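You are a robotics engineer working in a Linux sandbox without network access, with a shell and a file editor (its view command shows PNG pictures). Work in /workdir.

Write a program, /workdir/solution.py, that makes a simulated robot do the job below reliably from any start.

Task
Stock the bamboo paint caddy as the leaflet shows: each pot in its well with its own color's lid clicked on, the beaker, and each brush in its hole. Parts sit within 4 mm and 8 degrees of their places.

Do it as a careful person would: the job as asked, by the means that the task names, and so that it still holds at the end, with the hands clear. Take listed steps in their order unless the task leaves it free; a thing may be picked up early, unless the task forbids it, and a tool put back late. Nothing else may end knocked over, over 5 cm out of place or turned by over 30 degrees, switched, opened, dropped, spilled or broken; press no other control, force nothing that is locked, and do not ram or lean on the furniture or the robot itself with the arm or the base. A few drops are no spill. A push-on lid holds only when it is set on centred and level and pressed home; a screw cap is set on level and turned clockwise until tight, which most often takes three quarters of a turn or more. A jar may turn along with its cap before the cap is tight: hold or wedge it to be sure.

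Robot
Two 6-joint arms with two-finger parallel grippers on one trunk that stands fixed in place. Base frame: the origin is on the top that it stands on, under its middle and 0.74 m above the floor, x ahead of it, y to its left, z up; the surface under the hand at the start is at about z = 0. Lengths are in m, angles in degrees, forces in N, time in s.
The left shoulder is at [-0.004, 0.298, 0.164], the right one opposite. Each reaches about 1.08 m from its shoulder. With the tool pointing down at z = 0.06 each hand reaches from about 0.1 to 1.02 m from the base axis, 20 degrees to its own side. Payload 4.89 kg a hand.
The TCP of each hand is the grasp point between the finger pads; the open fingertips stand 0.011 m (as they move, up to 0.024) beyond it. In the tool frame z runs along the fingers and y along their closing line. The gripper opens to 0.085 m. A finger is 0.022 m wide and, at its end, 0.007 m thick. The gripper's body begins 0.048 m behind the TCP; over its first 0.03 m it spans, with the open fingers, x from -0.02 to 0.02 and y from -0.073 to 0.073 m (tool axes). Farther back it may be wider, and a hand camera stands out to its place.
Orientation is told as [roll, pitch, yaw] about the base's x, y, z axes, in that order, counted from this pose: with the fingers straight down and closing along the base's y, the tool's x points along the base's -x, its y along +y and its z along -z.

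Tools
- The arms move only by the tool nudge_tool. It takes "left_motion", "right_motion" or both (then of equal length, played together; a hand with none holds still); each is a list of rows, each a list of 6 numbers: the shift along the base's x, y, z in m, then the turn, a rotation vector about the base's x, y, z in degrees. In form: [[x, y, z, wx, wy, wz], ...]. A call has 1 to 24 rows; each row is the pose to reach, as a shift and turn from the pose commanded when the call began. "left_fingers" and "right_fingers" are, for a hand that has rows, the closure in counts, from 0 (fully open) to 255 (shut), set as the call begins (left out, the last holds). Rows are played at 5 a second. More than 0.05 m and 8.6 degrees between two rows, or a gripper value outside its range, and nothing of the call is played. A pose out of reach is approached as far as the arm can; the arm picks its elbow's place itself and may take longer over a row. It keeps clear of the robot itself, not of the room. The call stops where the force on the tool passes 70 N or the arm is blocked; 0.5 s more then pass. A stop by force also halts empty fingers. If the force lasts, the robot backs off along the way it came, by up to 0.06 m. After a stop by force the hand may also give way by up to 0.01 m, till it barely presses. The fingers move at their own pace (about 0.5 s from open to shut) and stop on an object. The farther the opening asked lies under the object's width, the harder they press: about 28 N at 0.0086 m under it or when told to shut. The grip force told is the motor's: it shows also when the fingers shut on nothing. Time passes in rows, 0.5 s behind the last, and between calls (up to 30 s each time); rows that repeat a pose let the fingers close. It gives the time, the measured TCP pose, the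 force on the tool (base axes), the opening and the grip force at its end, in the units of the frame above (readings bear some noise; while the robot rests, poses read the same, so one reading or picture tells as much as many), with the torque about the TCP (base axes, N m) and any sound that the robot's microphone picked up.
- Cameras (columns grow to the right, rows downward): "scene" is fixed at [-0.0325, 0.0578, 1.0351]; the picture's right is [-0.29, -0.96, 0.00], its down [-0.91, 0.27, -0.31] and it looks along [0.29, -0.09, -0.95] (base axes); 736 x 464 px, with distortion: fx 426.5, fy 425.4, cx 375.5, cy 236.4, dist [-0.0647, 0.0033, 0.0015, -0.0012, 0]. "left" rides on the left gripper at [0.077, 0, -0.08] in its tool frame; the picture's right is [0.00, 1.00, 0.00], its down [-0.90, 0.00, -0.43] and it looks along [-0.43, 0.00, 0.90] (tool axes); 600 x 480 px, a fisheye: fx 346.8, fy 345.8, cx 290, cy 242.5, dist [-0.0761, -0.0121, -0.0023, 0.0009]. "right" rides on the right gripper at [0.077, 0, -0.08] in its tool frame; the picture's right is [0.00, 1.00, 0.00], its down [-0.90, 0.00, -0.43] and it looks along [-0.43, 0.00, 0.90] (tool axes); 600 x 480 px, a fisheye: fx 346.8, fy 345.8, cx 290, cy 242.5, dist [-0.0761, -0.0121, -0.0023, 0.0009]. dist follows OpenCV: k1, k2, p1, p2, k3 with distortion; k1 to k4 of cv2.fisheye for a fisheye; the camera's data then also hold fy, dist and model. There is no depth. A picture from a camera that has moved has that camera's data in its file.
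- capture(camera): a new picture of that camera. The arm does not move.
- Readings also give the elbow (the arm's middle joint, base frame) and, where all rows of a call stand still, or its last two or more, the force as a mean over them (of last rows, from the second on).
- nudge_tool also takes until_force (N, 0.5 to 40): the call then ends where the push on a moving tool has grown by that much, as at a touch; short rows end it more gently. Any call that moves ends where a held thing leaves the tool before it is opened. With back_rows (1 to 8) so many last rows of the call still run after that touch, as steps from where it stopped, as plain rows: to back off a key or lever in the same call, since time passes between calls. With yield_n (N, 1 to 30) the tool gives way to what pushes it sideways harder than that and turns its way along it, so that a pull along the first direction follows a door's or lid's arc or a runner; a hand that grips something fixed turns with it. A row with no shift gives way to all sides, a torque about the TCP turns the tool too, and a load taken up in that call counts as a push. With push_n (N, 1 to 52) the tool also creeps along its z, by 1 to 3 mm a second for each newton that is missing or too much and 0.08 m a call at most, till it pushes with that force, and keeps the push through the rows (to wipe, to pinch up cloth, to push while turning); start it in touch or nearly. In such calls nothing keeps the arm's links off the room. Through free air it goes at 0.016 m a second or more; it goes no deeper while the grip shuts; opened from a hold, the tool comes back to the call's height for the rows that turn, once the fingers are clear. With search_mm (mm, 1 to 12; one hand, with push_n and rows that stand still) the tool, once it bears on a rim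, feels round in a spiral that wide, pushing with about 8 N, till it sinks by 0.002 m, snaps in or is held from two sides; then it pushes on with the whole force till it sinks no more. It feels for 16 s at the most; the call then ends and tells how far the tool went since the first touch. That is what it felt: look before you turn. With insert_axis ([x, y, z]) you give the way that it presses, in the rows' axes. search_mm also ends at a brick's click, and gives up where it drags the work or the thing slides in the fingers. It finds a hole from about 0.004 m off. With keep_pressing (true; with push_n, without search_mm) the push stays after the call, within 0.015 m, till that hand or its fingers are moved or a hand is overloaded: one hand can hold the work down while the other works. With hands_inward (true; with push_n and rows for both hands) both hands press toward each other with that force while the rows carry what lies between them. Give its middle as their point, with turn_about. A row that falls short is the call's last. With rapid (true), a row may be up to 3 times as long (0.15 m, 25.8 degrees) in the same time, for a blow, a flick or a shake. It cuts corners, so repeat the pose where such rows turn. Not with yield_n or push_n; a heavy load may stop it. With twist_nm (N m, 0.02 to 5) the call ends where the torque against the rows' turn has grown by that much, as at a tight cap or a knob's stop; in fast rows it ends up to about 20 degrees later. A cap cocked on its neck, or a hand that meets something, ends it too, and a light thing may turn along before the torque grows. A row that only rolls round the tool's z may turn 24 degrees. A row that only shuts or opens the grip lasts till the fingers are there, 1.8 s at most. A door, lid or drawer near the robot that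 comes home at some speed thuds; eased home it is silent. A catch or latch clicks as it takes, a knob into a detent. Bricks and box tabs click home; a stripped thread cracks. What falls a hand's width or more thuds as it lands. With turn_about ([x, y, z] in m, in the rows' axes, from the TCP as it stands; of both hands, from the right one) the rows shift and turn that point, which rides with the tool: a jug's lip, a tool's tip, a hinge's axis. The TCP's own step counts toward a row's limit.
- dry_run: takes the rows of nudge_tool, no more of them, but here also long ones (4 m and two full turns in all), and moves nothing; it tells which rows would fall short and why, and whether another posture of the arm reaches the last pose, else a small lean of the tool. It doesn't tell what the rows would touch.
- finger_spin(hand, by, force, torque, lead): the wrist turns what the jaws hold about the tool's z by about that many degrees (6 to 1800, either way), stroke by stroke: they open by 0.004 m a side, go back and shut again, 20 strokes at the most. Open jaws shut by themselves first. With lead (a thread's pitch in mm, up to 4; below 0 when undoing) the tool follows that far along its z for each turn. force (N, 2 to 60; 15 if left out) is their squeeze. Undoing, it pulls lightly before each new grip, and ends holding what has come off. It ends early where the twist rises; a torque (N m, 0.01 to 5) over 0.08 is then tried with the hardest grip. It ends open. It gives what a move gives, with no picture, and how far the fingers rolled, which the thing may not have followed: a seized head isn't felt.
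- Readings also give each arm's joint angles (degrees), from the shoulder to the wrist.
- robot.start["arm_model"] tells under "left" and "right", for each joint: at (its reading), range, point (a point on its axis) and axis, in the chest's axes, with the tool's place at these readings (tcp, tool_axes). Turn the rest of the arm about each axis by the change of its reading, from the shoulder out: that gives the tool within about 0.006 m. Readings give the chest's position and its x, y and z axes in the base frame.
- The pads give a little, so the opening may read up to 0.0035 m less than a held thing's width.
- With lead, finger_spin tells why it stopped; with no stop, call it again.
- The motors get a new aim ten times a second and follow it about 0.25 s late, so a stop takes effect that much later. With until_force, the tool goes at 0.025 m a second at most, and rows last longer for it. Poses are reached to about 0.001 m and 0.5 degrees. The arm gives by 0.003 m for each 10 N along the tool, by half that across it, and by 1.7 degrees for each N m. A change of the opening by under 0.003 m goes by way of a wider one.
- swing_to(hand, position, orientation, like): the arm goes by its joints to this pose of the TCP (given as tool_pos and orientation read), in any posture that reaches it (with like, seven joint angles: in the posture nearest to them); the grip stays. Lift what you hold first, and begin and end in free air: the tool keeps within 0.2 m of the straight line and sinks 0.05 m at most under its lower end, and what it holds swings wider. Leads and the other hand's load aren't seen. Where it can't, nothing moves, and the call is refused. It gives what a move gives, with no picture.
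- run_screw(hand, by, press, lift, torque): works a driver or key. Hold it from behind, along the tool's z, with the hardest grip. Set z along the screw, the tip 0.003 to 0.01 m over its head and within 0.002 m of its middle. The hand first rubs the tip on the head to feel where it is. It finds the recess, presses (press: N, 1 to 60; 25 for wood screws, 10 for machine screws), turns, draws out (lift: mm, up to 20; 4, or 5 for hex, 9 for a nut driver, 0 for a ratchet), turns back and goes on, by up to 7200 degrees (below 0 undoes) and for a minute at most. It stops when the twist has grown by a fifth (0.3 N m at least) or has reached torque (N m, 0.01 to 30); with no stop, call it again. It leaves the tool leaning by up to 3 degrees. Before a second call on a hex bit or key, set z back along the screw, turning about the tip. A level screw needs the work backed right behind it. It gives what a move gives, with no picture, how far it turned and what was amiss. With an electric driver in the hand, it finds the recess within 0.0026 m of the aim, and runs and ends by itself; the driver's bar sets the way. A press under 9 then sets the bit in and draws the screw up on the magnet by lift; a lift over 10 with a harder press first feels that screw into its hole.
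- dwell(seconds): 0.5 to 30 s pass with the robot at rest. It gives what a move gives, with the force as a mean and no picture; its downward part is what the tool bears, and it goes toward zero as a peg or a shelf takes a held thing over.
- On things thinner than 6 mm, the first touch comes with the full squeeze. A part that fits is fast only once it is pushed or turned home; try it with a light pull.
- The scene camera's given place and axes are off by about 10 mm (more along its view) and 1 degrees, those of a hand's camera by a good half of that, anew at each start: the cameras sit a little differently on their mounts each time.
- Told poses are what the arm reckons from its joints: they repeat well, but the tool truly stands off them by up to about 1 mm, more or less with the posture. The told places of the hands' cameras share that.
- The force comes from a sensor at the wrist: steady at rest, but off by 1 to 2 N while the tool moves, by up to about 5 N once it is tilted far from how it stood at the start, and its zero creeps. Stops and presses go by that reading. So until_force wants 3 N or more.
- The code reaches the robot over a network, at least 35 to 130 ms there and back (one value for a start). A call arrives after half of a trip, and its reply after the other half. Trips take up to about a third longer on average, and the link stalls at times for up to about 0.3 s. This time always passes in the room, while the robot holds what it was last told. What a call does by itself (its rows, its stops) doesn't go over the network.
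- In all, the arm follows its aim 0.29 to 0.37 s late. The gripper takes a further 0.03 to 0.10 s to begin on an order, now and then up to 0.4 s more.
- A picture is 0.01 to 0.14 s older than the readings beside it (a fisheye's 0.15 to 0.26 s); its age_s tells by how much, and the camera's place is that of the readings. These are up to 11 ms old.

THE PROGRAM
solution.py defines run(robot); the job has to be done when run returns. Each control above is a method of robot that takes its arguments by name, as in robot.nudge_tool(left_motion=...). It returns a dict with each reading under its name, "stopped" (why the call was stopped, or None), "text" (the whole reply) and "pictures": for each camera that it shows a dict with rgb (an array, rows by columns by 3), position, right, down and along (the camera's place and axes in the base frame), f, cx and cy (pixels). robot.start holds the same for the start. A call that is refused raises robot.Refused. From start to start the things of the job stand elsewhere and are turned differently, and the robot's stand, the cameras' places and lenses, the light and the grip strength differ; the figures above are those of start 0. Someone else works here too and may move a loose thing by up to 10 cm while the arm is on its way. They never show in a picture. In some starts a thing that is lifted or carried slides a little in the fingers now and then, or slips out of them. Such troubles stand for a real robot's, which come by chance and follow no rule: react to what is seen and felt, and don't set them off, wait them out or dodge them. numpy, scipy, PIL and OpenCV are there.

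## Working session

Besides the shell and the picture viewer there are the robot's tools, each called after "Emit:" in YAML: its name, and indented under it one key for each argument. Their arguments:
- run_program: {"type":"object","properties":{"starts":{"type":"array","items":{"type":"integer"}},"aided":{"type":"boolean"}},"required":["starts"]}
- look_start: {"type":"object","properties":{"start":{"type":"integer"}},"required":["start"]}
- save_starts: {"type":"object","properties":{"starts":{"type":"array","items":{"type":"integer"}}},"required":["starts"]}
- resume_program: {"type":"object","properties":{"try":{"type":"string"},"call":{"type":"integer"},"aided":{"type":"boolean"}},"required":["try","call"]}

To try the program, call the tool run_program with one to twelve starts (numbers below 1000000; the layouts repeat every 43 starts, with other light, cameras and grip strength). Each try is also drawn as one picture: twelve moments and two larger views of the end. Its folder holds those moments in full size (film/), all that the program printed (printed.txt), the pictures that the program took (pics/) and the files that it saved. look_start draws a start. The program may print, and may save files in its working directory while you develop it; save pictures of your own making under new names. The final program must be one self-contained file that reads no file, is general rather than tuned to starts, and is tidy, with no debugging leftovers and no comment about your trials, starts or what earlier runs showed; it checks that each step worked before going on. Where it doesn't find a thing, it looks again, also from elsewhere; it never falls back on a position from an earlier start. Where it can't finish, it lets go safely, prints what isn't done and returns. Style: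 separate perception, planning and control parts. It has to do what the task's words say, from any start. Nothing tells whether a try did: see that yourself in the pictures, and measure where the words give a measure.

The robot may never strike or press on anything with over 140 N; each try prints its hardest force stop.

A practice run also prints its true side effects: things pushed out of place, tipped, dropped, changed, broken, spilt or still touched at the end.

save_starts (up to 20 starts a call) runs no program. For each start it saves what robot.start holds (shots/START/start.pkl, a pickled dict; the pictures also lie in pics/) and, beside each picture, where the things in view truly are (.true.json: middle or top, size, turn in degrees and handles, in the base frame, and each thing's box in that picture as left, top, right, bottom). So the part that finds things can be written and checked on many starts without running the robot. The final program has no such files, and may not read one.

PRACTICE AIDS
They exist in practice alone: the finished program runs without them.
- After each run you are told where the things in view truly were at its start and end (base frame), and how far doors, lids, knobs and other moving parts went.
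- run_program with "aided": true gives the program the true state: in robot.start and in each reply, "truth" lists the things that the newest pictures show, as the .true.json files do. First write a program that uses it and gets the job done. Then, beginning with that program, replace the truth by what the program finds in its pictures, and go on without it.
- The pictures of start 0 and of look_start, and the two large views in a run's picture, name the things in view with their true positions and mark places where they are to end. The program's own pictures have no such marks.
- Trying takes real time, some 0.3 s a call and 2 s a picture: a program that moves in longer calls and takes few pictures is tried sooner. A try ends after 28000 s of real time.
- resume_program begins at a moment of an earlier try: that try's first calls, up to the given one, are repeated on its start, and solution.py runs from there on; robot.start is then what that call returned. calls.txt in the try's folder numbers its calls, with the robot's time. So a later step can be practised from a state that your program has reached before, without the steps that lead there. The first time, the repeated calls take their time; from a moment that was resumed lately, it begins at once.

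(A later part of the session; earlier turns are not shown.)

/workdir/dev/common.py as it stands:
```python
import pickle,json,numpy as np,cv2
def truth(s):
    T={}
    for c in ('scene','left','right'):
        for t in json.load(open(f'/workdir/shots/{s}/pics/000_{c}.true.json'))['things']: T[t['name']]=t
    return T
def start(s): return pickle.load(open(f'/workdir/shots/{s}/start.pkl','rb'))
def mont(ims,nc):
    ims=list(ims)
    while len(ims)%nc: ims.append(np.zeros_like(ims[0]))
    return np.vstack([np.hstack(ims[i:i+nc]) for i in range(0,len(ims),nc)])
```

View /workdir/dev/v5.png

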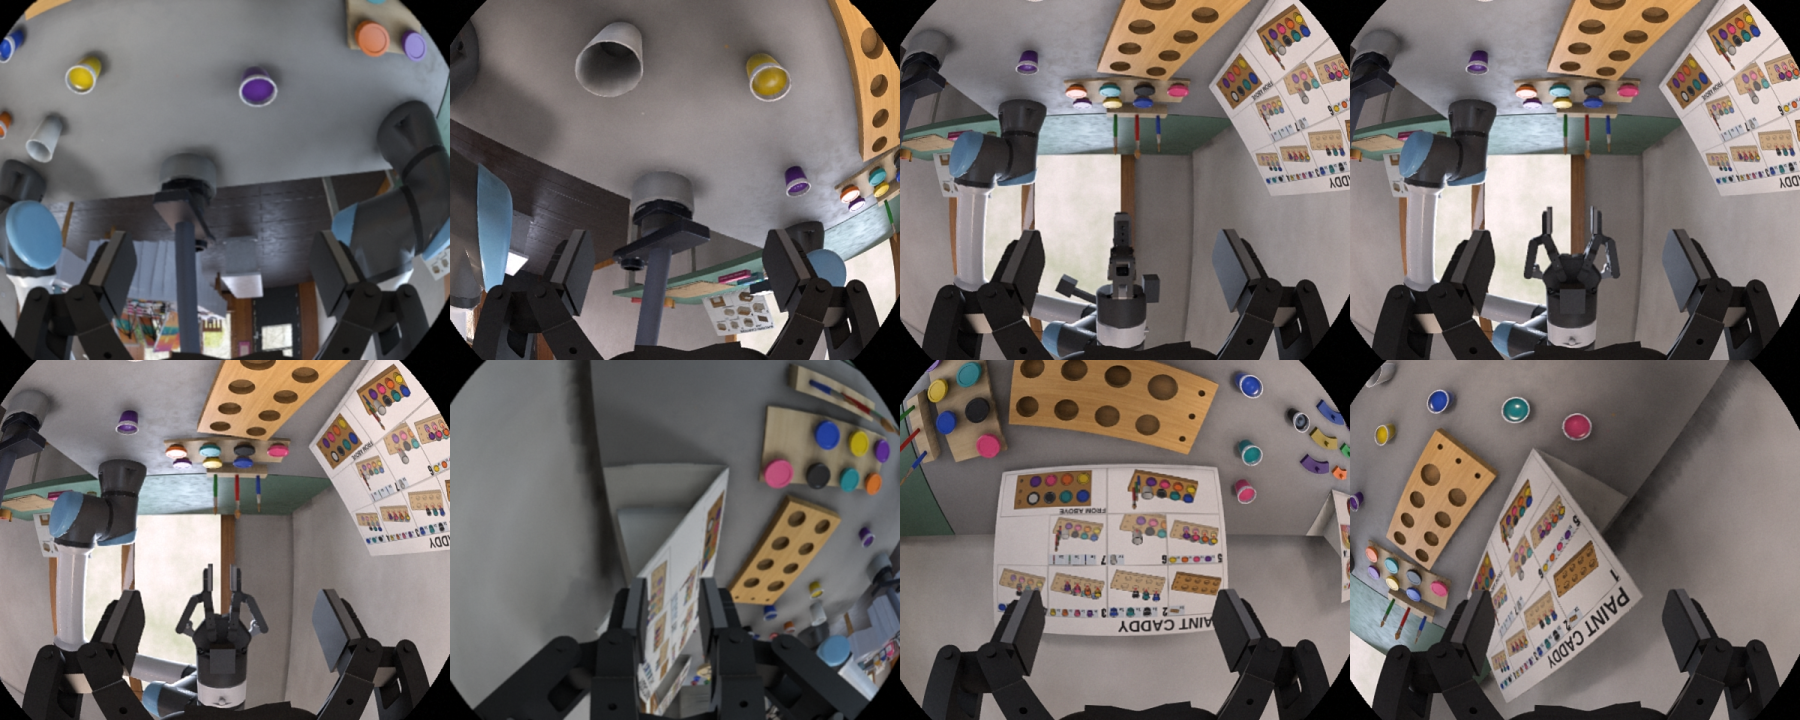

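```bash
cd /workdir && mkdir -p src && cat > src/a_head.py <<'E'
"""Stock the bamboo paint caddy as its leaflet shows.

Parts of this file:
  the kit and the robot   what the leaflet asks for, and the sizes of things
  perception              finds and measures things in the hand cameras' pictures
  planning                arm kinematics, clearances, choice of grasps and paths
  control                 motions, grips and guarded presses
  the job                 the leaflet's steps, each one checked
Lengths are in metres and angles in degrees, in the base frame unless told otherwise.
"""
import itertools
from dataclasses import dataclass, field, replace

import cv2
import numpy as np
from scipy.ndimage import gaussian_filter1d, maximum_filter
from scipy.optimize import least_squares, linear_sum_assignment
from scipy.spatial.transform import Rotation

# ======================================================================================
# The kit and the robot
# ======================================================================================

UP = np.array([0.0, 0.0, 1.0])
HANDS = ("left", "right")

# The caddy's own frame has x toward the brush holes and y toward the beaker's row.
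CADDY_HALF = np.array([0.155, 0.073])
CADDY_TOP = 0.024
SEAT_Z = 0.008
SEATS = {
    ("pot", "blue"): (-0.124, 0.034, 0.0196),
    ("pot", "teal"): (-0.059, 0.034, 0.0196),
    ("pot", "black"): (0.006, 0.034, 0.0196),
    ("beaker", "white"): (0.074, 0.034, 0.0230),
    ("pot", "yellow"): (-0.124, -0.038, 0.0196),
    ("pot", "orange"): (-0.059, -0.038, 0.0196),
    ("pot", "pink"): (0.006, -0.038, 0.0196),
    ("pot", "purple"): (0.071, -0.038, 0.0196),
    ("brush", "red"): (0.134, 0.046, 0.00565),
    ("brush", "green"): (0.134, 0.0, 0.00565),
    ("brush", "blue"): (0.134, -0.046, 0.00565),
}
BACK_ROW = ("black", "teal", "blue")
FRONT_ROW = ("purple", "pink", "orange", "yellow")
PAINTS = BACK_ROW + FRONT_ROW
LEAFLET_STEPS = (
    [("pot", colour) for colour in BACK_ROW],
    [("pot", colour) for colour in FRONT_ROW],
    [("lid", colour) for colour in BACK_ROW],
    [("lid", colour) for colour in FRONT_ROW],
    [("beaker", "white")],
    [("brush", colour) for colour in ("blue", "green", "red")],
)

TOOL_DOWN = np.diag([-1.0, 1.0, -1.0])
CAMERA_PLACE = np.array([0.077, 0.0, -0.08])
CAMERA_AXES = Rotation.from_euler("y", -25.5, degrees=True).as_matrix() @ np.array(
    [[0.0, -1.0, 0.0], [1.0, 0.0, 0.0], [0.0, 0.0, 1.0]])


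def unit(vector):
    vector = np.asarray(vector, float)
    return vector / np.maximum(np.linalg.norm(vector, axis=-1, keepdims=True), 1e-12)


def wrap(angle):
    return (angle + 180.0) % 360.0 - 180.0


def level(angle):
    """Horizontal unit vectors at these angles from the base's x."""
    angle = np.radians(angle)
    return np.stack([np.cos(angle), np.sin(angle), np.zeros_like(angle)], axis=-1)


def bearing(vector):
    return np.degrees(np.arctan2(vector[..., 1], vector[..., 0]))


def turn(rotation_vector):
    return Rotation.from_rotvec(rotation_vector, degrees=True).as_matrix()


def tool_axes(poses):
    """Tool axes of poses [x, y, z, yaw, tilt]; the tilt is about the fingers' closing line."""
    poses = np.asarray(poses, float)
    angles = poses[..., [4, 3]].reshape(-1, 2)
    axes = Rotation.from_euler("yz", angles, degrees=True).as_matrix() @ TOOL_DOWN
    return axes.reshape(poses.shape[:-1] + (3, 3))


def read_tool(reading, hand):
    """Position and axes of a tool as a reading tells them."""
    angles = reading[hand + "_orientation"]
    axes = Rotation.from_euler("xyz", angles, degrees=True).as_matrix() @ TOOL_DOWN
    return np.array(reading[hand + "_tool_pos"], float), axes


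def from_frame(frame, points):
    """Base coordinates of points given in a frame [x, y, yaw] on the table."""
    return np.asarray(points, float) @ turn(frame[2] * UP).T + [frame[0], frame[1], 0.0]


def into_frame(frame, points):
    return (np.asarray(points, float) - [frame[0], frame[1], 0.0]) @ turn(frame[2] * UP)


E
cat > dev/k1.py <<'E'
exec(open('../src/a_head.py').read())
from common import *
import glob,re
np.set_printoptions(precision=4,suppress=True,linewidth=200)
for h in HANDS:
    m=start(0)['arm_model'][h];P=np.array(m['point']);A=np.array(m['axis']);n=A[1]
    flat=lambda v:v-n*(v@n)
    print(h,[(P[i]-P[0])@n for i in (1,3,4,5,6)],np.linalg.norm(flat(P[3]-P[1])),np.linalg.norm(flat(P[4]-P[3])),(P[6]-P[5])@A[5],(P[5]-m['tcp'])[2])
def mk(s):
    h=s['hand'];p=s['pictures'][h];t,R=read_tool(s['last'],h)
    d={'left':[-6.2,-.2,-3.9,-.1,.07,-.53],'right':[-2.8,.2,-.1,.15,.12,-.42]}[h]
    C=t+R@(CAMERA_PLACE+CAMERA_AXES@d[:3]/1000);Rc=R@CAMERA_AXES@turn(d[3:])
    K=np.array([[p['f'],0,p['cx']],[0,p['fy'],p['cy']],[0,0,1]])
    def ray(u,v):
        q=cv2.fisheye.undistortPoints(np.array([[[u,v]]],float),K,p['dist'])[0,0]; return C,unit(Rc@np.r_[q,1])
    return ray
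S=[pickle.load(open(f,'rb')) for f in sorted(glob.glob('../runs/007_start0/snap_*.pkl'))]
Ry=[mk(s) for s in S]
def M(i,u,v): return Ry[i]((u-450*(i%4))/.75,(v-360*(i//4))/.75)
def tri(*rs):
    A=sum(np.eye(3)-np.outer(d,d) for c,d in rs);b=sum((np.eye(3)-np.outer(d,d))@c for c,d in rs);x=np.linalg.solve(A,b)
    return x,max(np.linalg.norm(np.cross(x-c,d)) for c,d in rs).round(4)
print('BL',tri(M(6,1217,467),M(7,1534,450)))
print('BR',tri(M(6,1003,473),M(5,728,468),M(4,309,445)))
print('TR',tri(M(6,995,614),M(7,1480,700),M(4,369,556)))
def onpl(r,ax,val): c,d=r; return c+d*(val-c[ax])/d[ax]
print('TL',onpl(M(7,1642,595),1,0.165))
print('foot back',onpl(M(5,604,466),2,0),onpl(M(7,1627,497),2,0))
print('other leaflet',onpl(M(6,1333,492),2,0))
for nm,uv in dict(tip=(1123,212),cam1=(1055,289),cam2=(1062,277),cam3=(1078,286),cam4=(1071,298),box1=(1143,275),box2=(1159,275),box3=(1160,303),body=(1097,288),body2=(1143,288),body3=(1096,330),fing=(1108,256),fing2=(1136,256)).items():
    print(nm,(onpl(M(2,*uv),1,-.1)-[.35,-.1,.3])*[-1,1,-1])
for i,uvs in ((3,[(1544,207),(1551,207),(1543,233),(1531,238),(1524,272),(1530,280),(1546,266)]),(4,[(203,564),(211,564),(202,590),(188,594),(176,626),(182,635)])):
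  print([((onpl(M(i,*uv),1,-.1)-[.35,-.1,.3])*[-1,1,-1])[[0,2]] for uv in uvs])
E
cd dev; python3 k1.py
```

```text
left [np.float64(-0.13794715999999999), np.float64(-0.006975770000000014), np.float64(-0.007013680000000025), np.float64(-0.13404808000000001), np.float64(-0.13407635000000007)] 0.4250230079956791 0.3920321779686913 0.09998753999999997 0.24209999999999998
right [np.float64(0.13797677), np.float64(0.006981739999999987), np.float64(0.006952729999999996), np.float64(0.13401658), np.float64(0.13407066)] 0.4250169132965063 0.39193495526490546 -0.09994119000000003 0.242
BL (array([0.5522, 0.1511, 0.0043]), np.float64(0.0033))
BR (array([ 0.5598, -0.2642,  0.0039]), np.float64(0.0038))
TR (array([ 0.6567, -0.2292,  0.2706]), np.float64(0.0207))
TL [0.6911 0.165  0.2752]
foot back [ 0.7497 -0.2633  0.    ] [0.7442 0.1557 0.    ]
other leaflet [0.5618 0.5512 0.    ]
tip [-0.0023  0.      0.0123]
cam1 [ 0.0974  0.     -0.1072]
cam2 [ 0.0857  0.     -0.0864]
cam3 [ 0.0621  0.     -0.0993]
cam4 [ 0.0734  0.     -0.1203]
box1 [-0.0321  0.     -0.08  ]
box2 [-0.0556  0.     -0.0807]
box3 [-0.0595  0.     -0.1275]
body [ 0.0341  0.     -0.1012]
body2 [-0.0328  0.     -0.1008]
body3 [ 0.037  -0.     -0.1769]
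fing [ 0.0182  0.     -0.051 ]
fing2 [-0.0214  0.     -0.0508]
[array([0.0382, 0.0188]), array([0.0284, 0.019 ]), array([ 0.0394, -0.018 ]), array([ 0.0564, -0.0257]), array([ 0.0674, -0.0772]), array([ 0.0589, -0.0894]), array([ 0.0353, -0.0665])]
[array([0.0256, 0.0232]), array([0.0145, 0.0233]), array([ 0.0268, -0.0134]), array([ 0.0464, -0.0196]), array([ 0.0642, -0.0677]), array([ 0.0557, -0.0813])]
```

```bash
cd /workdir
cat > src/c_kin.py <<'E'
# ======================================================================================
# Planning
# ======================================================================================

UPPER_ARM, FOREARM, WRIST_LINK, TOOL_LENGTH = 0.425, 0.392, 0.100, 0.242
SHOULDER_OFFSET, FOREARM_OFFSET, WRIST_OFFSET = 0.138, 0.007, 0.134


class Arm:
    """Closed-form kinematics of one arm, elbow up, in the posture that it starts in."""

    def __init__(self, start, hand):
        model = start["arm_model"][hand]
        points = np.array(model["point"]) + start["chest position"]
        self.shoulder = points[0]
        self.side = np.sign((points[5] - points[0]) @ model["axis"][1])

    def to_polar(self, poses):
        """Poses as [heading, wrist reach, TCP height, yaw from the heading, tilt]."""
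        poses = np.asarray(poses, float)
        wrist = poses[..., :3] - TOOL_LENGTH * tool_axes(poses)[..., 2] - self.shoulder
        reach = np.sqrt(np.maximum(wrist[..., 0] ** 2 + wrist[..., 1] ** 2 - WRIST_OFFSET ** 2, 0))
        heading = wrap(bearing(wrist) - self.side * np.degrees(np.arctan2(WRIST_OFFSET, reach)))
        return np.stack([heading, reach, poses[..., 2], wrap(poses[..., 3] - heading), poses[..., 4]], -1)

    def from_polar(self, polar):
        heading, reach, height, yaw, tilt = np.moveaxis(np.asarray(polar, float), -1, 0)
        poses = np.stack([0 * height, 0 * height, height, yaw + heading, tilt], -1)
        wrist = reach[..., None] * level(heading) + self.side * WRIST_OFFSET * level(heading + 90)
        poses[..., :2] = (self.shoulder + wrist + TOOL_LENGTH * tool_axes(poses)[..., 2])[..., :2]
        return poses

    def posture(self, poses):
        """For each pose: whether the arm takes it with ease, and its links as capsules."""
        heading, reach, _, yaw, _ = self.to_polar(poses).T
        along = tool_axes(poses)[..., 2]
        ahead, aside = level(heading), self.side * level(heading + 90)
        wrist = poses[:, :3] - TOOL_LENGTH * along
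        link = unit(np.cross(along, level(heading + 90)))
        knuckle = wrist - WRIST_LINK * link
        forearm_end = knuckle - (WRIST_OFFSET - FOREARM_OFFSET) * aside
        out = ((knuckle - self.shoulder) * ahead).sum(1)
        rise = knuckle[:, 2] - self.shoulder[2]
        span = np.hypot(out, rise)
        cosine = (UPPER_ARM ** 2 + span ** 2 - FOREARM ** 2) / (2 * UPPER_ARM * np.maximum(span, 1e-6))
        pitch = (np.arctan2(rise, out) + np.arccos(np.clip(cosine, -1, 1)))[:, None]
        shoulder = np.broadcast_to(self.shoulder, wrist.shape)
        elbow = shoulder + UPPER_ARM * (np.cos(pitch) * ahead + np.sin(pitch) * UP)
        easy = (reach > 0.09) & (span > 0.16) & (span < 0.805) & (abs(yaw) < 160) & (abs(heading) < 165)
        links = {
            "base": (shoulder * [1, 1, 0], shoulder + 0.02 * UP, 0.072),
            "shoulder": (shoulder, shoulder + (SHOULDER_OFFSET + 0.01) * aside, 0.070),
            "upper arm": (shoulder + SHOULDER_OFFSET * aside, elbow + SHOULDER_OFFSET * aside, 0.055),
            "elbow": (elbow + FOREARM_OFFSET * aside, elbow + (SHOULDER_OFFSET + 0.01) * aside, 0.068),
            "forearm": (elbow + FOREARM_OFFSET * aside, forearm_end, 0.045),
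            "wrist 1": (forearm_end - 0.025 * aside, knuckle, 0.045),
            "wrist 2": (knuckle - 0.025 * link, wrist, 0.045),
            "wrist 3": (wrist - 0.025 * along, wrist + 0.07 * along, 0.045),
        }
        return easy, links


def hand_balls(opening):
    """The gripper with its camera as balls [x, y, z, radius] in the tool frame."""
    half = opening / 2
    tip = 0.0245 - 0.0135 * (opening / 0.085) ** 3
    balls = [(0, 0, z, 0.040) for z in (-0.09, -0.12, -0.15)]
    balls += [(0.080, 0, -0.101, 0.028), (0.05, 0, -0.12, 0.02), (-0.045, 0, -0.094, 0.026), (-0.045, 0, -0.116, 0.026)]
    for side in (-1, 1):
        balls += [(x, side * (half + 0.004), tip - 0.004, 0.005) for x in (-0.007, 0.0, 0.007)]
        balls += [(x, side * (half + 0.006), tip - back, 0.007) for x in (-0.006, 0.006) for back in (0.016, 0.028)]
        balls += [(x, side * (half + 0.019), tip - 0.048, 0.015) for x in (-0.006, 0.006)]
        balls += [(0, side * (0.6 * half + 0.028), -0.052, 0.022), (0, side * (0.3 * half + 0.040), -0.076, 0.024)]
    return np.array(balls)


def capsule_gap(points, start, end, radius):
    """Distance from points to the surface of a capsule."""
    axis = end - start
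    share = ((points - start) * axis).sum(-1) / np.maximum((axis * axis).sum(-1), 1e-12)
    return np.linalg.norm(points - start - np.clip(share, 0, 1)[..., None] * axis, axis=-1) - radius


def link_balls(links, names):
    """Balls strung along these links: centres (pose, ball, 3) and radii."""
    centres, radii = [], []
    for name in names:
        start, end, radius = links[name]
        count = 9 if name in ("upper arm", "forearm") else 4
        centres += [start + share * (end - start) for share in np.linspace(0, 1, count)]
        radii += [radius] * count
    return np.stack(centres, 1), np.array(radii)


E
cat > dev/k2.py <<'E'
exec(open('../src/a_head.py').read()+open('../src/c_kin.py').read())
from common import *
import re
np.set_printoptions(precision=3,suppress=True,linewidth=200)
st=start(0);A={h:Arm(st,h) for h in HANDS}
for h in HANDS:
    p=np.array([st[h+'_tool_pos']+[0,0]]);e,L=A[h].posture(p);print(e,L['elbow'][0],st[h+'_elbow'],A[h].from_polar(A[h].to_polar(p)))
P=pickle.load(open('../runs/007_start0/probes.pkl','rb'))
def yt(R):
    a=Rotation.from_matrix(R@TOOL_DOWN).as_euler('xyz',degrees=True);return [a[2],a[1]]
B=[]
for k,p in enumerate(P):
    m=re.search(r'short by ([\d.]+) m and ([\d.]+)',p['text'])
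    q=p['p']-unit(p['p']-p['p0'])*(float(m[1]) if m else 0)
    if m and ('meet' not in p['text'] or float(m[2])>1): continue
    pose=np.array([np.r_[q,yt(p['R'])]]);h=p['h'];o=HANDS[h=='left']
    e,L=A[h].posture(pose);_,Lo=A[o].posture(np.array([np.r_[p['cmd'][o][0],yt(p['cmd'][o][1])]]))
    hb=hand_balls(.085);c=q+hb[:,:3]@tool_axes(pose)[0].T;wc,wr=link_balls(L,['wrist 1','wrist 2','wrist 3'])
    c=np.vstack([c,wc[0]]);r=np.r_[hb[:,3],wr]
    own=min(((capsule_gap(c,*L[n])-r).min(),n,(capsule_gap(c,*L[n])-r).argmin()) for n in ('base','shoulder','upper arm'))
    wc,wr=link_balls(L,['forearm','elbow','upper arm']);c=np.vstack([c,wc[0]]);r=np.r_[r,wr]
    oth=min(((capsule_gap(c,*Lo[n])-r).min(),n,(capsule_gap(c,*Lo[n])-r).argmin()) for n in Lo)
    B.append(dict(k=k,hit=bool(m),other='other arm' in p['text'],own=own,oth=oth,c=c,r=r,pose=pose[0],pol=A[h].to_polar(pose)[0]))
for n in ('base','shoulder','upper arm'):
    v=[b['own'][0] for b in B if b['k']<150 and b['hit'] and b['own'][1]==n]
    if v: print('own',n,len(v),np.percentile(v,[0,10,50,90,100]))
print('own free',sorted(round(b['own'][0],3).item() for b in B if not b['hit'])[:8])
print('vertical reach at hit',np.sort([b['pol'][1] for b in B if b['k']<150 and b['hit'] and abs(b['pose'][4])<1]))
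for n in L:
    v=[b['oth'][0] for b in B if b['other'] and b['oth'][1]==n]
    if v: print('other',n,len(v),np.percentile(v,[0,10,50,90,100]))
M=[b for b in B if 150<=b['k']<390 and not b['other'] and b['own'][0]>.04]
def caps(x): return [(np.array([0,0,0.]),np.array([0,0,x[0]]),x[1]),(np.array([x[2],0,x[3]]),np.array([-.1,0,x[3]]),x[4]),(np.array([x[5],0,.1]),np.array([x[6],x[7],.8]),x[8])]
def res(x):
    g=np.array([min((capsule_gap(b['c'],*cp)-b['r']).min() for cp in caps(x)) for b in M]);return np.where([b['hit'] for b in M],g,np.minimum(g,0))
r=least_squares(res,[.06,.05,.04,.1,.035,0,-.1,0,.03],loss='soft_l1',f_scale=.005);print(r.x,np.percentile(r.fun[[b['hit'] for b in M]],[0,5,25,50,75,95,100]))
print([sum(np.argmin([(capsule_gap(b['c'],*cp)-b['r']).min() for cp in caps(r.x)])==i for b in M if b['hit']) for i in range(3)])
for i in np.argsort(-abs(r.fun))[:6]: print(M[i]['pose'],r.fun[i].round(3),M[i]['hit'])
ims=[]
for s in (18,24,1,33):
    p=start(s)['pictures']['scene'];im=p['rgb'][:,:,::-1].copy();R=np.array([p['right'],p['down'],p['along']]);K=np.array([[p['f'],0,p['cx']],[0,p['fy'],p['cy']],[0,0,1]])
    for a,b,rad in caps(r.x):
        for t in np.linspace(0,1,8):
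            X=a+t*(b-a);Y=R@(X-p['position']);u=cv2.projectPoints(Y[None],np.zeros(3),np.zeros(3),K,p['dist'])[0][0,0];cv2.circle(im,u.astype(int),int(rad*p['f']/Y[2]),(0,255,0))
    ims.append(im)
cv2.imwrite('v6.png',mont(ims,2))
E
cd dev; python3 k2.py
```

```text
[ True] [[0.184 0.347 0.564]] [0.184, 0.3471, 0.564] [[0.561 0.006 0.31  0.    0.   ]]
[ True] [[ 0.015 -0.39   0.586]] [0.0151, -0.3901, 0.586] [[ 0.503 -0.487  0.252  0.     0.   ]]
own base 10 [0.006 0.013 0.022 0.023 0.024]
own shoulder 82 [-0.003  0.007  0.014  0.02   0.037]
own upper arm 8 [0.018 0.02  0.022 0.035 0.053]
own free [-0.001, 0.007, 0.008, 0.009, 0.012, 0.013, 0.014, 0.014]
vertical reach at hit [0.072 0.11  0.112 0.113 0.117 0.123 0.13  0.138 0.142 0.143 0.144 0.146 0.146 0.146 0.147 0.149 0.15  0.15  0.15  0.151 0.155 0.16  0.162 0.162 0.164 0.164 0.165 0.165 0.166 0.173 0.18 ]
other shoulder 114 [-0.007 -0.002  0.005  0.015  0.023]
other upper arm 45 [-0.013 -0.01  -0.005  0.017  0.039]
[ 0.133  0.013  0.017  0.021  0.056  0.007 -0.176  0.008  0.012] [-0.009 -0.007 -0.002  0.     0.002  0.005  0.013]
[np.int64(11), np.int64(4), np.int64(102)]
[ 0.023  0.067  0.109 17.398 20.   ] 0.013 True
[  0.029  -0.064   0.079 -79.195   0.   ] -0.009 True
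[  0.089  -0.025   0.101 -10.046   0.   ] -0.008 True
[  0.067  -0.067   0.096 130.561  20.   ] -0.008 True
[  0.046  -0.046   0.07  151.776   0.   ] -0.008 True
[ 0.084 -0.021  0.092 57.336 35.   ] 0.008 True
```

```bash
cd /workdir/dev; cat > k3.py <<'E'
exec(open('k1.py').read().split("print('BL'")[0].replace("    print(h,","    (h,"))
a=S[1]['pictures']['left']['rgb'][200:380,190:370,::-1];b=S[0]['pictures']['right']['rgb'][180:360,160:340,::-1]
cv2.imwrite('v6.png',np.hstack([cv2.resize((255*(x/255.)**.6).astype(np.uint8),None,fx=3,fy=3,interpolation=cv2.INTER_CUBIC) for x in (a,b)]))
E
python3 k3.py
```

```text
(no output)
```

View /workdir/dev/v6.png

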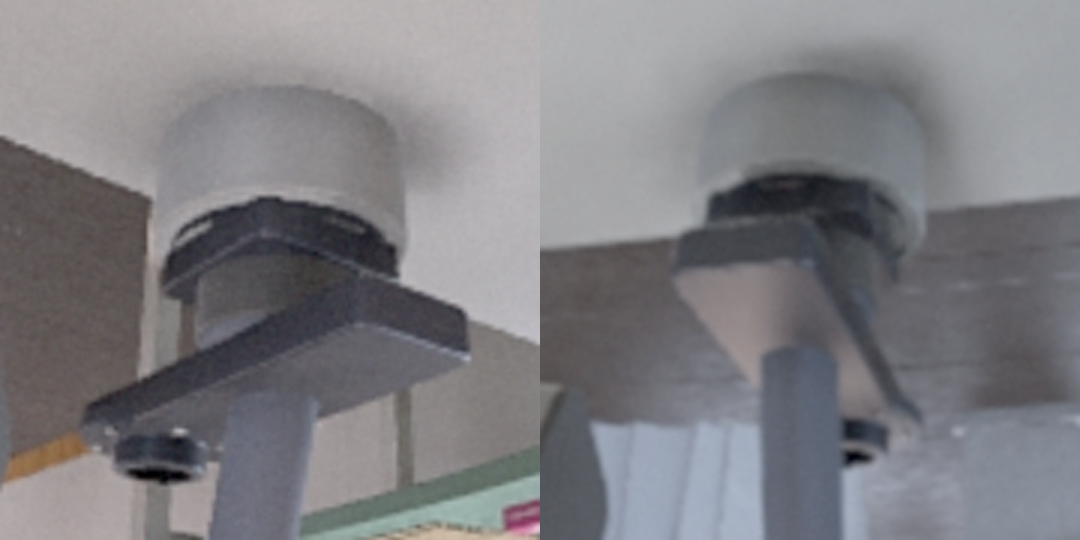

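```bash
cd /workdir/dev; cat >> k3.py <<'E'
L=lambda u,v:Ry[1](190+u/3,200+v/3);R=lambda u,v:Ry[0](160+(u-540)/3,180+v/3)
print(tri(L(356,325),R(676,272)),tri(L(470,358),R(812,260)),tri(L(356,277),R(680,232)))
for r in (L(152,200),L(405,215),R(698,160),R(926,180)):
    c,d=r; n=unit(np.cross(d,UP)); print(c@n)
E
python3 k3.py
cd /workdir; python3 - <<'E'
s=open('src/a_head.py').read()
s=s.replace("from scipy.spatial.transform","from scipy.sparse.csgraph import dijkstra\nfrom scipy.spatial.transform")
s=s.replace('''TOOL_DOWN = np.diag''','''LEAFLET_WIDTH, LEAFLET_LENGTH, LEAFLET_LEAN, LEAFLET_DEPTH = 0.42, 0.30, 25.0, 0.20


@dataclass(frozen=True)
class Shape:
    """A round part: its size, where the fingers take it, and the heights of its foot."""
    height: float
    radius: float
    grip_height: float
    grip_depth: float
    grip_width: float
    stock_z: float
    seated_z: float


POT = Shape(0.036, 0.0220, 0.034, 0.009, 0.0424, 0.0, SEAT_Z)
LID = Shape(0.0083, 0.0255, 0.004, 0.011, 0.0512, 0.0197, 0.0387)
BEAKER = Shape(0.062, 0.0270, 0.056, 0.004, 0.0536, 0.0, SEAT_Z)
BRUSHES = {
    "red": Shape(0.150, 0.0090, 0.103, 0.009, 0.0144, 0.006, SEAT_Z),
    "green": Shape(0.140, 0.0065, 0.093, 0.009, 0.0125, 0.006, SEAT_Z),
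    "blue": Shape(0.130, 0.0065, 0.083, 0.009, 0.0120, 0.006, SEAT_Z),
}


@dataclass(frozen=True)
class Thing:
    """A part of the kit where it was last seen: the middle of its foot, and its axis."""
    kind: str
    colour: str
    foot: np.ndarray
    axis: np.ndarray = field(default_factory=UP.copy)

    @property
    def name(self):
        return self.kind, self.colour

    @property
    def shape(self):
        return {"pot": POT, "lid": LID, "beaker": BEAKER}.get(self.kind) or BRUSHES[self.colour]

    def at(self, height):
        return self.foot + np.multiply.outer(height, self.axis)


@dataclass
class World:
    """What has been found so far; the caddy and the leaflet are frames [x, y, yaw]."""
    things: dict = field(default_factory=dict)
    caddy: np.ndarray = None
    leaflet: np.ndarray = None

    def seat(self, name):
        """The part as it is to sit in the caddy."""
        kind, colour = name
        x, y, _ = SEATS["pot" if kind == "lid" else kind, colour]
        part = Thing(kind, colour, np.zeros(3))
        return replace(part, foot=from_frame(self.caddy, [x, y, part.shape.seated_z]))


MAX_OPENING = 0.085
TOOL_DOWN = np.diag''')
s+='''def fingertip_reach(opening):
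    """How far the fingertips stand beyond the TCP."""
    return 0.024 - 0.013 * (opening / MAX_OPENING) ** 3


'''
open('src/a_head.py','w').write(s)
s=open('src/c_kin.py').read()
s=s.replace("tip = 0.0245 - 0.0135 * (opening / 0.085) ** 3","tip = fingertip_reach(opening)")
open('src/c_kin.py','w').write(s)
E
cat > src/d_plan.py <<'E'
def corner_gap(*beyond):
    """Distance to a solid, from the distances beyond its faces."""
    beyond = np.stack(beyond)
    return np.linalg.norm(np.maximum(beyond, 0), axis=0) + np.minimum(beyond.max(0), 0)


def thing_gap(points, thing):
    offset = points - thing.at(thing.shape.height / 2)
    along = offset @ thing.axis
    across = np.linalg.norm(offset - along[..., None] * thing.axis, axis=-1)
    return corner_gap(across - thing.shape.radius, abs(along) - thing.shape.height / 2)


def caddy_gap(points, caddy):
    x, y, z = np.moveaxis(into_frame(caddy, points), -1, 0)
    return corner_gap(abs(x) - CADDY_HALF[0], abs(y) - CADDY_HALF[1], z - CADDY_TOP)


def leaflet_gap(points, leaflet):
    x, y, z = np.moveaxis(into_frame(leaflet, points), -1, 0)
    lean = np.radians(LEAFLET_LEAN)
    front = np.maximum(z * np.sin(lean) - x * np.cos(lean), z - LEAFLET_LENGTH * np.cos(lean))
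    return corner_gap(front, abs(y) - LEAFLET_WIDTH / 2)


MAST = [
    (np.array([0.0, 0.0, 0.0]), np.array([0.0, 0.0, 0.04]), 0.045),
    (np.array([0.0, 0.0, 0.0]), np.array([0.0, 0.0, 0.09]), 0.030),
    (np.array([0.062, -0.014, 0.10]), np.array([-0.08, -0.014, 0.10]), 0.014),
    (np.array([0.062, 0.014, 0.10]), np.array([-0.08, 0.014, 0.10]), 0.014),
    (np.array([0.007, 0.0, 0.10]), np.array([-0.176, 0.0, 0.80]), 0.020),
]
BODY_MARGIN, FURNITURE_MARGIN = 0.022, 0.012
CLUTTER_HEIGHT, UNSEEN_HEIGHT = 0.030, 0.28
TILTS = (0, 10, -10, 20, -20, 30, -30, 40)
HOVER = 0.075
POLAR_SCALE = np.array([0.008, 1.0, 1.0, 0.002, 0.004])


@dataclass(frozen=True)
class Setting:
    """What counts for one hand's clearances, besides its pose."""
    hand: str
    other_pose: np.ndarray
    opening: float
    load: Thing = None
    ignore: tuple = ()
    close_up: bool = False


@dataclass(frozen=True)
class Transfer:
    """A way to move a part: the hand, where the other one waits, and the two grasp poses."""
    hand: str
    other_pose: np.ndarray
    pick: np.ndarray
    place: np.ndarray
    cost: float


def other(hand):
    return HANDS[hand == HANDS[0]]


def shifted(poses, shift):
    moved = np.array(poses, float)
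    moved[..., :3] += shift
    return moved


def grasp_poses(thing, yaw, tilt):
    yaw, tilt = np.broadcast_arrays(yaw, tilt)
    poses = np.stack([0 * yaw, 0 * yaw, 0 * yaw, yaw, tilt], -1).astype(float)
    return shifted(poses, thing.at(thing.shape.grip_height) - thing.shape.grip_depth * tool_axes(poses)[..., 2])


def sighting_poses(place):
    """Poses drawn back from a place so far that the held part no longer hides it."""
    return shifted(place, -0.095 * tool_axes(place)[..., 2])


def view_poses(target, distance, yaw, tilt):
    """Poses whose camera has the target in the part of the picture that the fingers leave free."""
    yaw, tilt = np.broadcast_arrays(yaw, tilt)
    poses = np.stack([0 * yaw, 0 * yaw, 0 * yaw, yaw, tilt], -1).astype(float)
    sight = CAMERA_AXES @ unit([0.0, -0.15, 1.0])
    return shifted(poses, target - tool_axes(poses) @ (CAMERA_PLACE + distance * sight))


def in_tool(thing, position, axes):
    return replace(thing, foot=(thing.foot - position) @ axes, axis=thing.axis @ axes)


def in_base(load, position, axes):
    return replace(load, foot=position + axes @ load.foot, axis=axes @ load.axis)


def approach_opening(thing):
    return thing.shape.grip_width + (0.018 if thing.kind == "brush" else 0.013)


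def release_opening(thing):
    return thing.shape.grip_width + (0.014 if thing.kind == "brush" else 0.008)


class Planner:
    """Chooses poses and paths that keep the arms clear of the robot and of the room."""

    def __init__(self, start, world):
        self.arms = {hand: Arm(start, hand) for hand in HANDS}
        self.world = world
        self.random = np.random.default_rng(0)

    def slack(self, poses, setting):
        """For each pose, the least clearance beyond the margin; below zero it is not to be taken."""
        poses = np.atleast_2d(poses)
        easy, links = self.arms[setting.hand].posture(poses)
        balls = hand_balls(setting.opening)
        if setting.load is not None:
            shape = setting.load.shape
            heights = np.linspace(0, shape.height, 2 + int(shape.height / 0.05))
            skin = np.vstack([circle(setting.load.at(h), setting.load.axis, shape.radius, 6)[0] for h in heights])
            balls = np.vstack([balls, np.c_[skin, np.full(len(skin), 0.002)]])
        centres = poses[:, None, :3] + np.einsum("pij,bj->pbi", tool_axes(poses), balls[:, :3])
        wrist, wrist_radii = link_balls(links, ("wrist 1", "wrist 2", "wrist 3"))
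        centres, radii = np.hstack([centres, wrist]), np.r_[balls[:, 3], wrist_radii]

        margin = 0.001 if setting.close_up else 0.015
        floor = UNSEEN_HEIGHT if self.world.leaflet is None else 0.0 if setting.close_up else CLUTTER_HEIGHT
        gaps = [centres[..., 2] - floor - margin]
        for start, end, radius in (links[name] for name in ("base", "shoulder", "upper arm")):
            gaps.append(capsule_gap(centres, start[:, None], end[:, None], radius) - BODY_MARGIN)
        slack = (np.min(gaps, 0) - radii).min(1)

        arm, arm_radii = link_balls(links, ("shoulder", "upper arm", "elbow", "forearm"))
        centres, radii = np.hstack([centres, arm]), np.r_[radii, arm_radii]
        gaps = [capsule_gap(centres, *capsule) - FURNITURE_MARGIN for capsule in MAST]
        gaps += [capsule_gap(centres, *capsule) - BODY_MARGIN
                 for capsule in self.arm_capsules(other(setting.hand), setting.other_pose)]
        gaps += [thing_gap(centres, thing) - margin
                 for name, thing in self.world.things.items() if name not in setting.ignore]
        if self.world.caddy is not None:
            gaps.append(caddy_gap(centres, self.world.caddy) - margin)
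        if self.world.leaflet is not None:
            gaps.append(leaflet_gap(centres, self.world.leaflet) - FURNITURE_MARGIN - margin)
        return np.where(easy, np.minimum(slack, (np.min(gaps, 0) - radii).min(1)), -1.0)

    def arm_capsules(self, hand, pose):
        _, links = self.arms[hand].posture(pose[None])
        along = tool_axes(pose)[:, 2]
        capsules = [(start[0], end[0], radius) for start, end, radius in links.values()]
        return capsules + [(pose[:3] - 0.06 * along, pose[:3] - 0.11 * along, 0.105)]

    def rest_poses(self, hand):
        """Poses in which an arm waits out of the other one's way."""
        arm = self.arms[hand]
        return arm.from_polar([(-arm.side * outward, reach, height, 0, 0) for outward, reach, height in (
            (25, 0.40, 0.38), (0, 0.30, 0.55), (-25, 0.28, 0.62), (70, 0.40, 0.38))])

    def stroke_cost(self, poses, setting, sighting):
        """Cost of coming straight down to each pose and leaving it again; infinite where there is no room."""
        cost = np.full(len(poses), np.inf)
        slack = self.slack(poses, replace(setting, close_up=True))
        stages = [(shifted(poses, lift * UP), True) for lift in (0.015, 0.035, 0.055)]
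        stages.append((shifted(poses, HOVER * UP), False))
        if sighting:
            stages.append((sighting_poses(poses), False))
        for stage, close_up in stages:
            alive = slack > 0
            if not alive.any():
                return cost
            slack[alive] = np.minimum(slack[alive], self.slack(stage[alive], replace(setting, close_up=close_up)))
        alive = slack > 0
        _, reach, _, yaw, _ = self.arms[setting.hand].to_polar(poses).T
        awkward = (yaw / 120) ** 2 + 10 * np.maximum(0.22 - reach, 0) + 10 * np.maximum(reach - 0.8, 0)
        cost[alive] = (awkward + 0.01 / (np.maximum(slack, 0) + 0.001))[alive]
        return cost

    def transfers(self, thing, goal, hand, other_pose):
        """The ways in which one hand can bring a part to its goal, one for each tilt that has room."""
        yaws = np.arange(-180.0, 180.0, 10.0)
        ignore = (thing.name, ("pot", thing.colour)) if thing.kind == "lid" else (thing.name,)
        for tilt in TILTS:
            picks, places = grasp_poses(thing, yaws, tilt), grasp_poses(goal, yaws, tilt)
            setting = Setting(hand, other_pose, approach_opening(thing), ignore=(thing.name,))
            pick_cost = self.stroke_cost(picks, setting, False)
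            if np.isfinite(pick_cost.min()):
                setting = Setting(hand, other_pose, release_opening(thing), ignore=ignore)
                place_cost = self.stroke_cost(places, setting, True)
                cost = pick_cost.min() + place_cost.min() + abs(tilt) / 4
                if np.isfinite(cost):
                    yield Transfer(hand, other_pose, picks[pick_cost.argmin()], places[place_cost.argmin()], cost)

    def route(self, start, goal, setting):
        """A clear path as a list of legs, each an array of poses; None if none is found."""
        arm = self.arms[setting.hand]
        ends = arm.to_polar([start, goal])
        least = min(0.0, self.slack(np.array([start, goal]), setting).min() - 0.001)
        nodes = [ends] + [ends + [0, 0, lift, 0, 0] for lift in (0.03, 0.07, 0.12, 0.2)]
        spread = self.random.uniform(-1, 1, (160, 5)) * [25, 0.15, 0.12, 40, 15 * (setting.load is None)]
        spread[:, 2] += 0.1
        nodes.append(ends[0] + self.random.uniform(0, 1, (160, 5)) * (ends[1] - ends[0]) + spread)
        nodes = np.vstack(nodes)
        nodes = np.vstack([ends, nodes[2:][self.slack(arm.from_polar(nodes[2:]), setting) > 0]])
        lengths = np.linalg.norm((nodes[:, None] - nodes) * POLAR_SCALE, axis=-1) + 0.03
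        legs = {}
        for _ in range(400):
            distance, before = dijkstra(lengths, indices=0, return_predecessors=True)
            if not np.isfinite(distance[1]):
                break
            chain = [1]
            while chain[0]:
                chain.insert(0, before[chain[0]])
            for a, b in itertools.pairwise(chain):
                if (a, b) not in legs:
                    legs[a, b] = arm.from_polar(np.linspace(nodes[a], nodes[b], int(lengths[a, b] / 0.012)))
                    if self.slack(legs[a, b], setting).min() < least:
                        lengths[a, b] = lengths[b, a] = np.inf
                        break
            else:
                return [legs[pair] for pair in itertools.pairwise(chain)]
        return None


E
cat >> src/a_head.py <<'E'
def circle(centre, axis, radius, count):
    """Points round a circle, and the outward direction at each."""
    first = unit(np.cross(axis, [0.0, 1.0, 0.0] if abs(axis[1]) < 0.9 else UP))
    angles = np.linspace(0, 2 * np.pi, count, endpoint=False)[:, None]
    outward = np.cos(angles) * first + np.sin(angles) * np.cross(axis, first)
    return centre + radius * outward, outward


E
cat > dev/pl1.py <<'E'
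exec(''.join(open(f'../src/{f}.py').read() for f in ('a_head','c_kin','d_plan')))
from common import *
import time
def true_world(s):
    T=truth(s%43);w=World();c=T['bamboo paint caddy'];w.caddy=np.r_[c['centre'][:2],c['yaw']]
    for n,t in T.items():
        if 'caddy' in n: continue
        k=n.split();w.things[k[-1],k[0]]=Thing(k[-1],k[0],np.r_[t['centre'][:2],t['foot_top_z'][0]])
    o,p,u=(w.things['lid',c].foot for c in ('orange','pink','purple'))
    for c,f in (('teal',o+(p-o)/3),('black',o+(p-o)*2/3),('blue',u+(p-o)*2/3)): w.things['lid',c]=Thing('lid',c,f)
    w.leaflet=np.array([.556,p[1]+.21,0])
    return w
if __name__=='__main__':
  for s in range(43):
    w=true_world(s);P=Planner(start(s),w);t=time.time();out=[]
    for name in sum(LEAFLET_STEPS,[]):
        txt=''
        for h in HANDS:
            for i,rest in enumerate(P.rest_poses(other(h))):
                tr=next(P.transfers(w.things[name],w.seat(name),h,rest),None)
                if tr: txt+=h[0].upper()+(f'{tr.pick[4]:.0f}' if tr.pick[4] else '')+"'"*i;break
        out.append(txt or '###');w.things[name]=w.seat(name)
    print(s,' '.join(out),round(time.time()-t))
E
cd dev; python3 pl1.py
```

```text
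(array([0.0677, 0.0229, 0.1051]), np.float64(0.0002)) (array([ 0.07  , -0.0273,  0.1052]), np.float64(0.0005)) (array([0.0685, 0.0232, 0.089 ]), np.float64(0.0001))
0.05032358680055214
-0.05028089584682109
0.04793302434271881
-0.052619888631973644
0 LR LR LR LR LR L10R-30 LR LR LR L10R L-10R10 LR L-20R10 LR LR-10' L20'R L10R L-30R 2
1 LR LR L-30R LR LR L-10R10 L-20'R10 L10R LR L-30R L10R10 L10R L-20R10 L-20'R10 LR L40'R L30R L30'R 3
2 LR LR L-20R-20 LR LR LR L-20R-30'' LR LR L-20R L10R10 LR L-20R10 LR LR20 L20'R L10R L-20R 2
3 LR LR LR LR LR LR LR LR L-20R10 LR L-20'R-30 LR L-30'R20 L10R10 LR L20'R L10R L-20R 2
4 LR LR LR LR LR LR-30 LR LR LR L-10R L10R10 LR L-20R10 LR LR L30'R L-20R L20'R 2
5 L-20R LR LR L-30R LR LR LR L-20R LR10 L10R L-30R30 L20R L-30R30 L10R10 L-30'R10 R L40''R10 R30 3
6 LR LR LR L-30'R LR LR LR-10 LR LR10 L10R L-30R30 L10R L-10'R20 LR10 L-20R L20''R10 L-20''R-10 L20'R 3
7 L10R-20'' LR LR LR LR LR LR L10R LR10 L20R L20R30 L20R L-30R30 L10R10 LR L40'R L30R L-30R 2
8 LR LR LR LR LR LR LR LR LR L10R L-20R20 LR L-30R10 LR LR L30'R L10R L-20R 2
9 LR LR LR LR L20R-20'' LR LR LR LR L10R L-10R20 LR L-30R10 LR LR L40R L20'R L30'R 2
10 LR LR LR LR LR LR LR LR LR L-10R L-10R10 LR L-20R10 LR LR L20'R L10R L-20R 2
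11 LR LR20 LR LR LR LR LR-20 LR LR L10R L-10R20 LR L-30R10 LR L10R-20' R L-30R L30'R 2
12 L10'R10 LR LR L-20R LR LR LR L'R LR10 L20R L-20R-20 L20R L-20R-20 L10R10 L-30''R-30 L40''R R R20 3
13 LR LR L10R LR L30R-30' LR LR LR LR L10R L-20R20 LR L'R10 LR10 LR L30'R L-10R L-30R 2Traceback (most recent call last):
  File "/workdir/dev/pl1.py", line 20, in <module>
    tr=next(P.transfers(w.things[name],w.seat(name),h,rest),None)
                        ~~~~~~~~^^^^^^
KeyError: ('pot', 'teal')
```

Emit:
save_starts:
  starts: [57,76,82]

```text
shots/57: start.pkl, pics/000_scene.true.json, pics/000_right.true.json, pics/000_left.true.json
shots/76: start.pkl, pics/000_scene.true.json, pics/000_right.true.json, pics/000_left.true.json
shots/82: start.pkl, pics/000_scene.true.json, pics/000_right.true.json, pics/000_left.true.json
```

```bash
cd /workdir; python3 - <<'E'
s=open('src/d_plan.py').read()
s=s.replace("np.array([0.0, 0.0, 0.04]), 0.045)","np.array([0.0, 0.0, 0.03]), 0.051)").replace("-0.014, 0.10]","-0.014, 0.097]").replace(" 0.014, 0.10]"," 0.014, 0.097]")
open('src/d_plan.py','w').write(s)
s=open('dev/common.py').read()
s=s.replace("""    for c in ('scene','left','right'):
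        for t in json.load(open(f'/workdir/shots/{s}/""","""    for k in [s%43]+([s%43+43] if s%43 in (14,33,39) else []):
      for c in ('scene','left','right'):
        for t in json.load(open(f'/workdir/shots/{k}/""")
open('dev/common.py','w').write(s)
E
cd dev; python3 pl1.py | tail -29
```

```text
14 LR L20R20 LR-10 LR-20 LR LR LR LR LR LR L-30R20 LR L'R10 LR10 LR L20'R L10R L-30R 2
15 LR-20 LR LR LR LR LR LR LR LR L10R LR10 LR LR LR LR-10 L30'R L10R L-20R 2
16 LR LR LR LR L20R'' LR LR LR LR L10R L10R10 LR L-20R10 LR LR-20 L20'R L10R L-20R 2
17 L20R-20'' LR LR LR LR LR LR LR L-10R LR L-30'R30 LR L-20'R10 L-20R10 LR L40R L-10R10 L20R 2
18 LR LR LR LR LR LR LR L10R LR L20R L10R10 L10R LR10 L10R L-10'R R L30'R L40''R 2
19 LR LR LR LR L10R LR LR LR LR L10R L-20R20 LR L-30R10 LR LR L20'R L20R L-30R 2
20 L-30R L-10''R20 LR L20R L10R L-30R10 L-10R10 L40R L40R10 R R R L40'R20 R L30R R R R 3
21 LR LR LR LR LR LR LR LR LR L-10R L10R20 LR L10R10 LR LR L20'R L10R L-20R 2
22 LR L20R-30' LR LR LR LR LR10 LR LR L10R L-10'R20 LR L'R10 LR10 LR L30R L10R10 L10R 2
23 LR20 LR-10 LR LR10 LR LR LR LR LR LR L-20'R30 LR L-20'R-10 LR10 LR L20'R L-10R L-30R 2
24 LR L-10R-20'' LR-10 L10R10 LR L10R LR LR L10R LR L-30'R-20 LR L-20'R10 L-20R-10 ### LR L-10'R-20 LR 2
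25 LR LR LR LR L20R20 LR L20R-10'' LR LR LR L-10'R20 LR L'R10 LR10 LR L30'R L-30R L20'R 2
26 LR L10R-30 LR LR LR10 LR LR LR LR L20R LR10 LR LR10 LR LR L30'R L20R L20'R 2
27 LR LR LR LR L-10R L-30R L-30R LR LR L10R L10R10 L-10R L-30R L-20''R LR L30R LR10 L10R 3
28 LR-30 LR LR10 LR-10 LR L-10R LR LR LR L10R L-30R-20 LR L-10'R20 LR10 LR L30'R L-20R L20'R 2
29 L10R LR L'R10 LR LR LR L-20R10 L30R L20R L40'R10 L30R10 L40R L10R10 L30R10 LR R R R 3
30 LR LR LR LR LR LR LR LR LR L10R L-20R20 LR L-30R10 LR LR L30'R L-30R L30'R 2
31 LR LR LR LR LR LR L10R'' LR LR L10R L-10R20 LR L-30R10 LR LR L30'R L-20R L20'R 2
32 LR LR LR LR LR L-10R L-20'R LR LR L10R L-30R-20 LR L-10'R-10 L-20'R10 LR L30'R L-20R L20'R 3
33 LR LR L-20R LR LR LR LR LR LR L20R L-10R20 L10R L-30R20 LR10 LR30 L30'R L-20R L30R 2
34 LR LR L20R-10' LR LR LR LR LR LR L10R L40R20 LR L'R10 LR10 LR L30R L10R10 L10R 2
35 LR10 LR LR LR LR L-20R L-10R L10R LR L20R L10R-10 L10R L-20R10 L-10R LR L40'R L30R L30'R 2
36 L-30R L''R10 L-10''R20 LR LR L-30R L-30R10 L-30R L''R10 L-10''R20 L20R-20 L20R L-30R30 L10'R10 LR R L40'R R 5
37 LR LR LR LR LR LR-10 LR LR LR LR L-10'R-20 LR L-10'R10 LR10 L10R-10'' L30'R L-20R L20'R 2
38 LR LR10 LR LR L20R-30'' LR LR LR LR L10R L-20R20 LR L-30R10 LR LR L20'R L20R L-20R 2
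39 LR LR LR LR LR LR LR LR LR L10R L-10R20 LR L-30R10 LR LR10 L40R L10R L20R 2
40 L10R10 LR LR10 LR L10R L-20'R L-10''R10 LR LR L10R LR10 L-10R L-20'R10 L-10''R10 LR L30'R L10R L-20R 4
41 L10R-10 L10R-20'' LR LR LR LR LR LR LR L10R L-30R30 LR L-10'R20 LR10 LR L40R L10R L-20R 2
42 LR LR LR L10R-10'' LR LR LR LR LR L10R L-20R10 LR L-20R10 LR LR L30'R L10R L-30R 2
```

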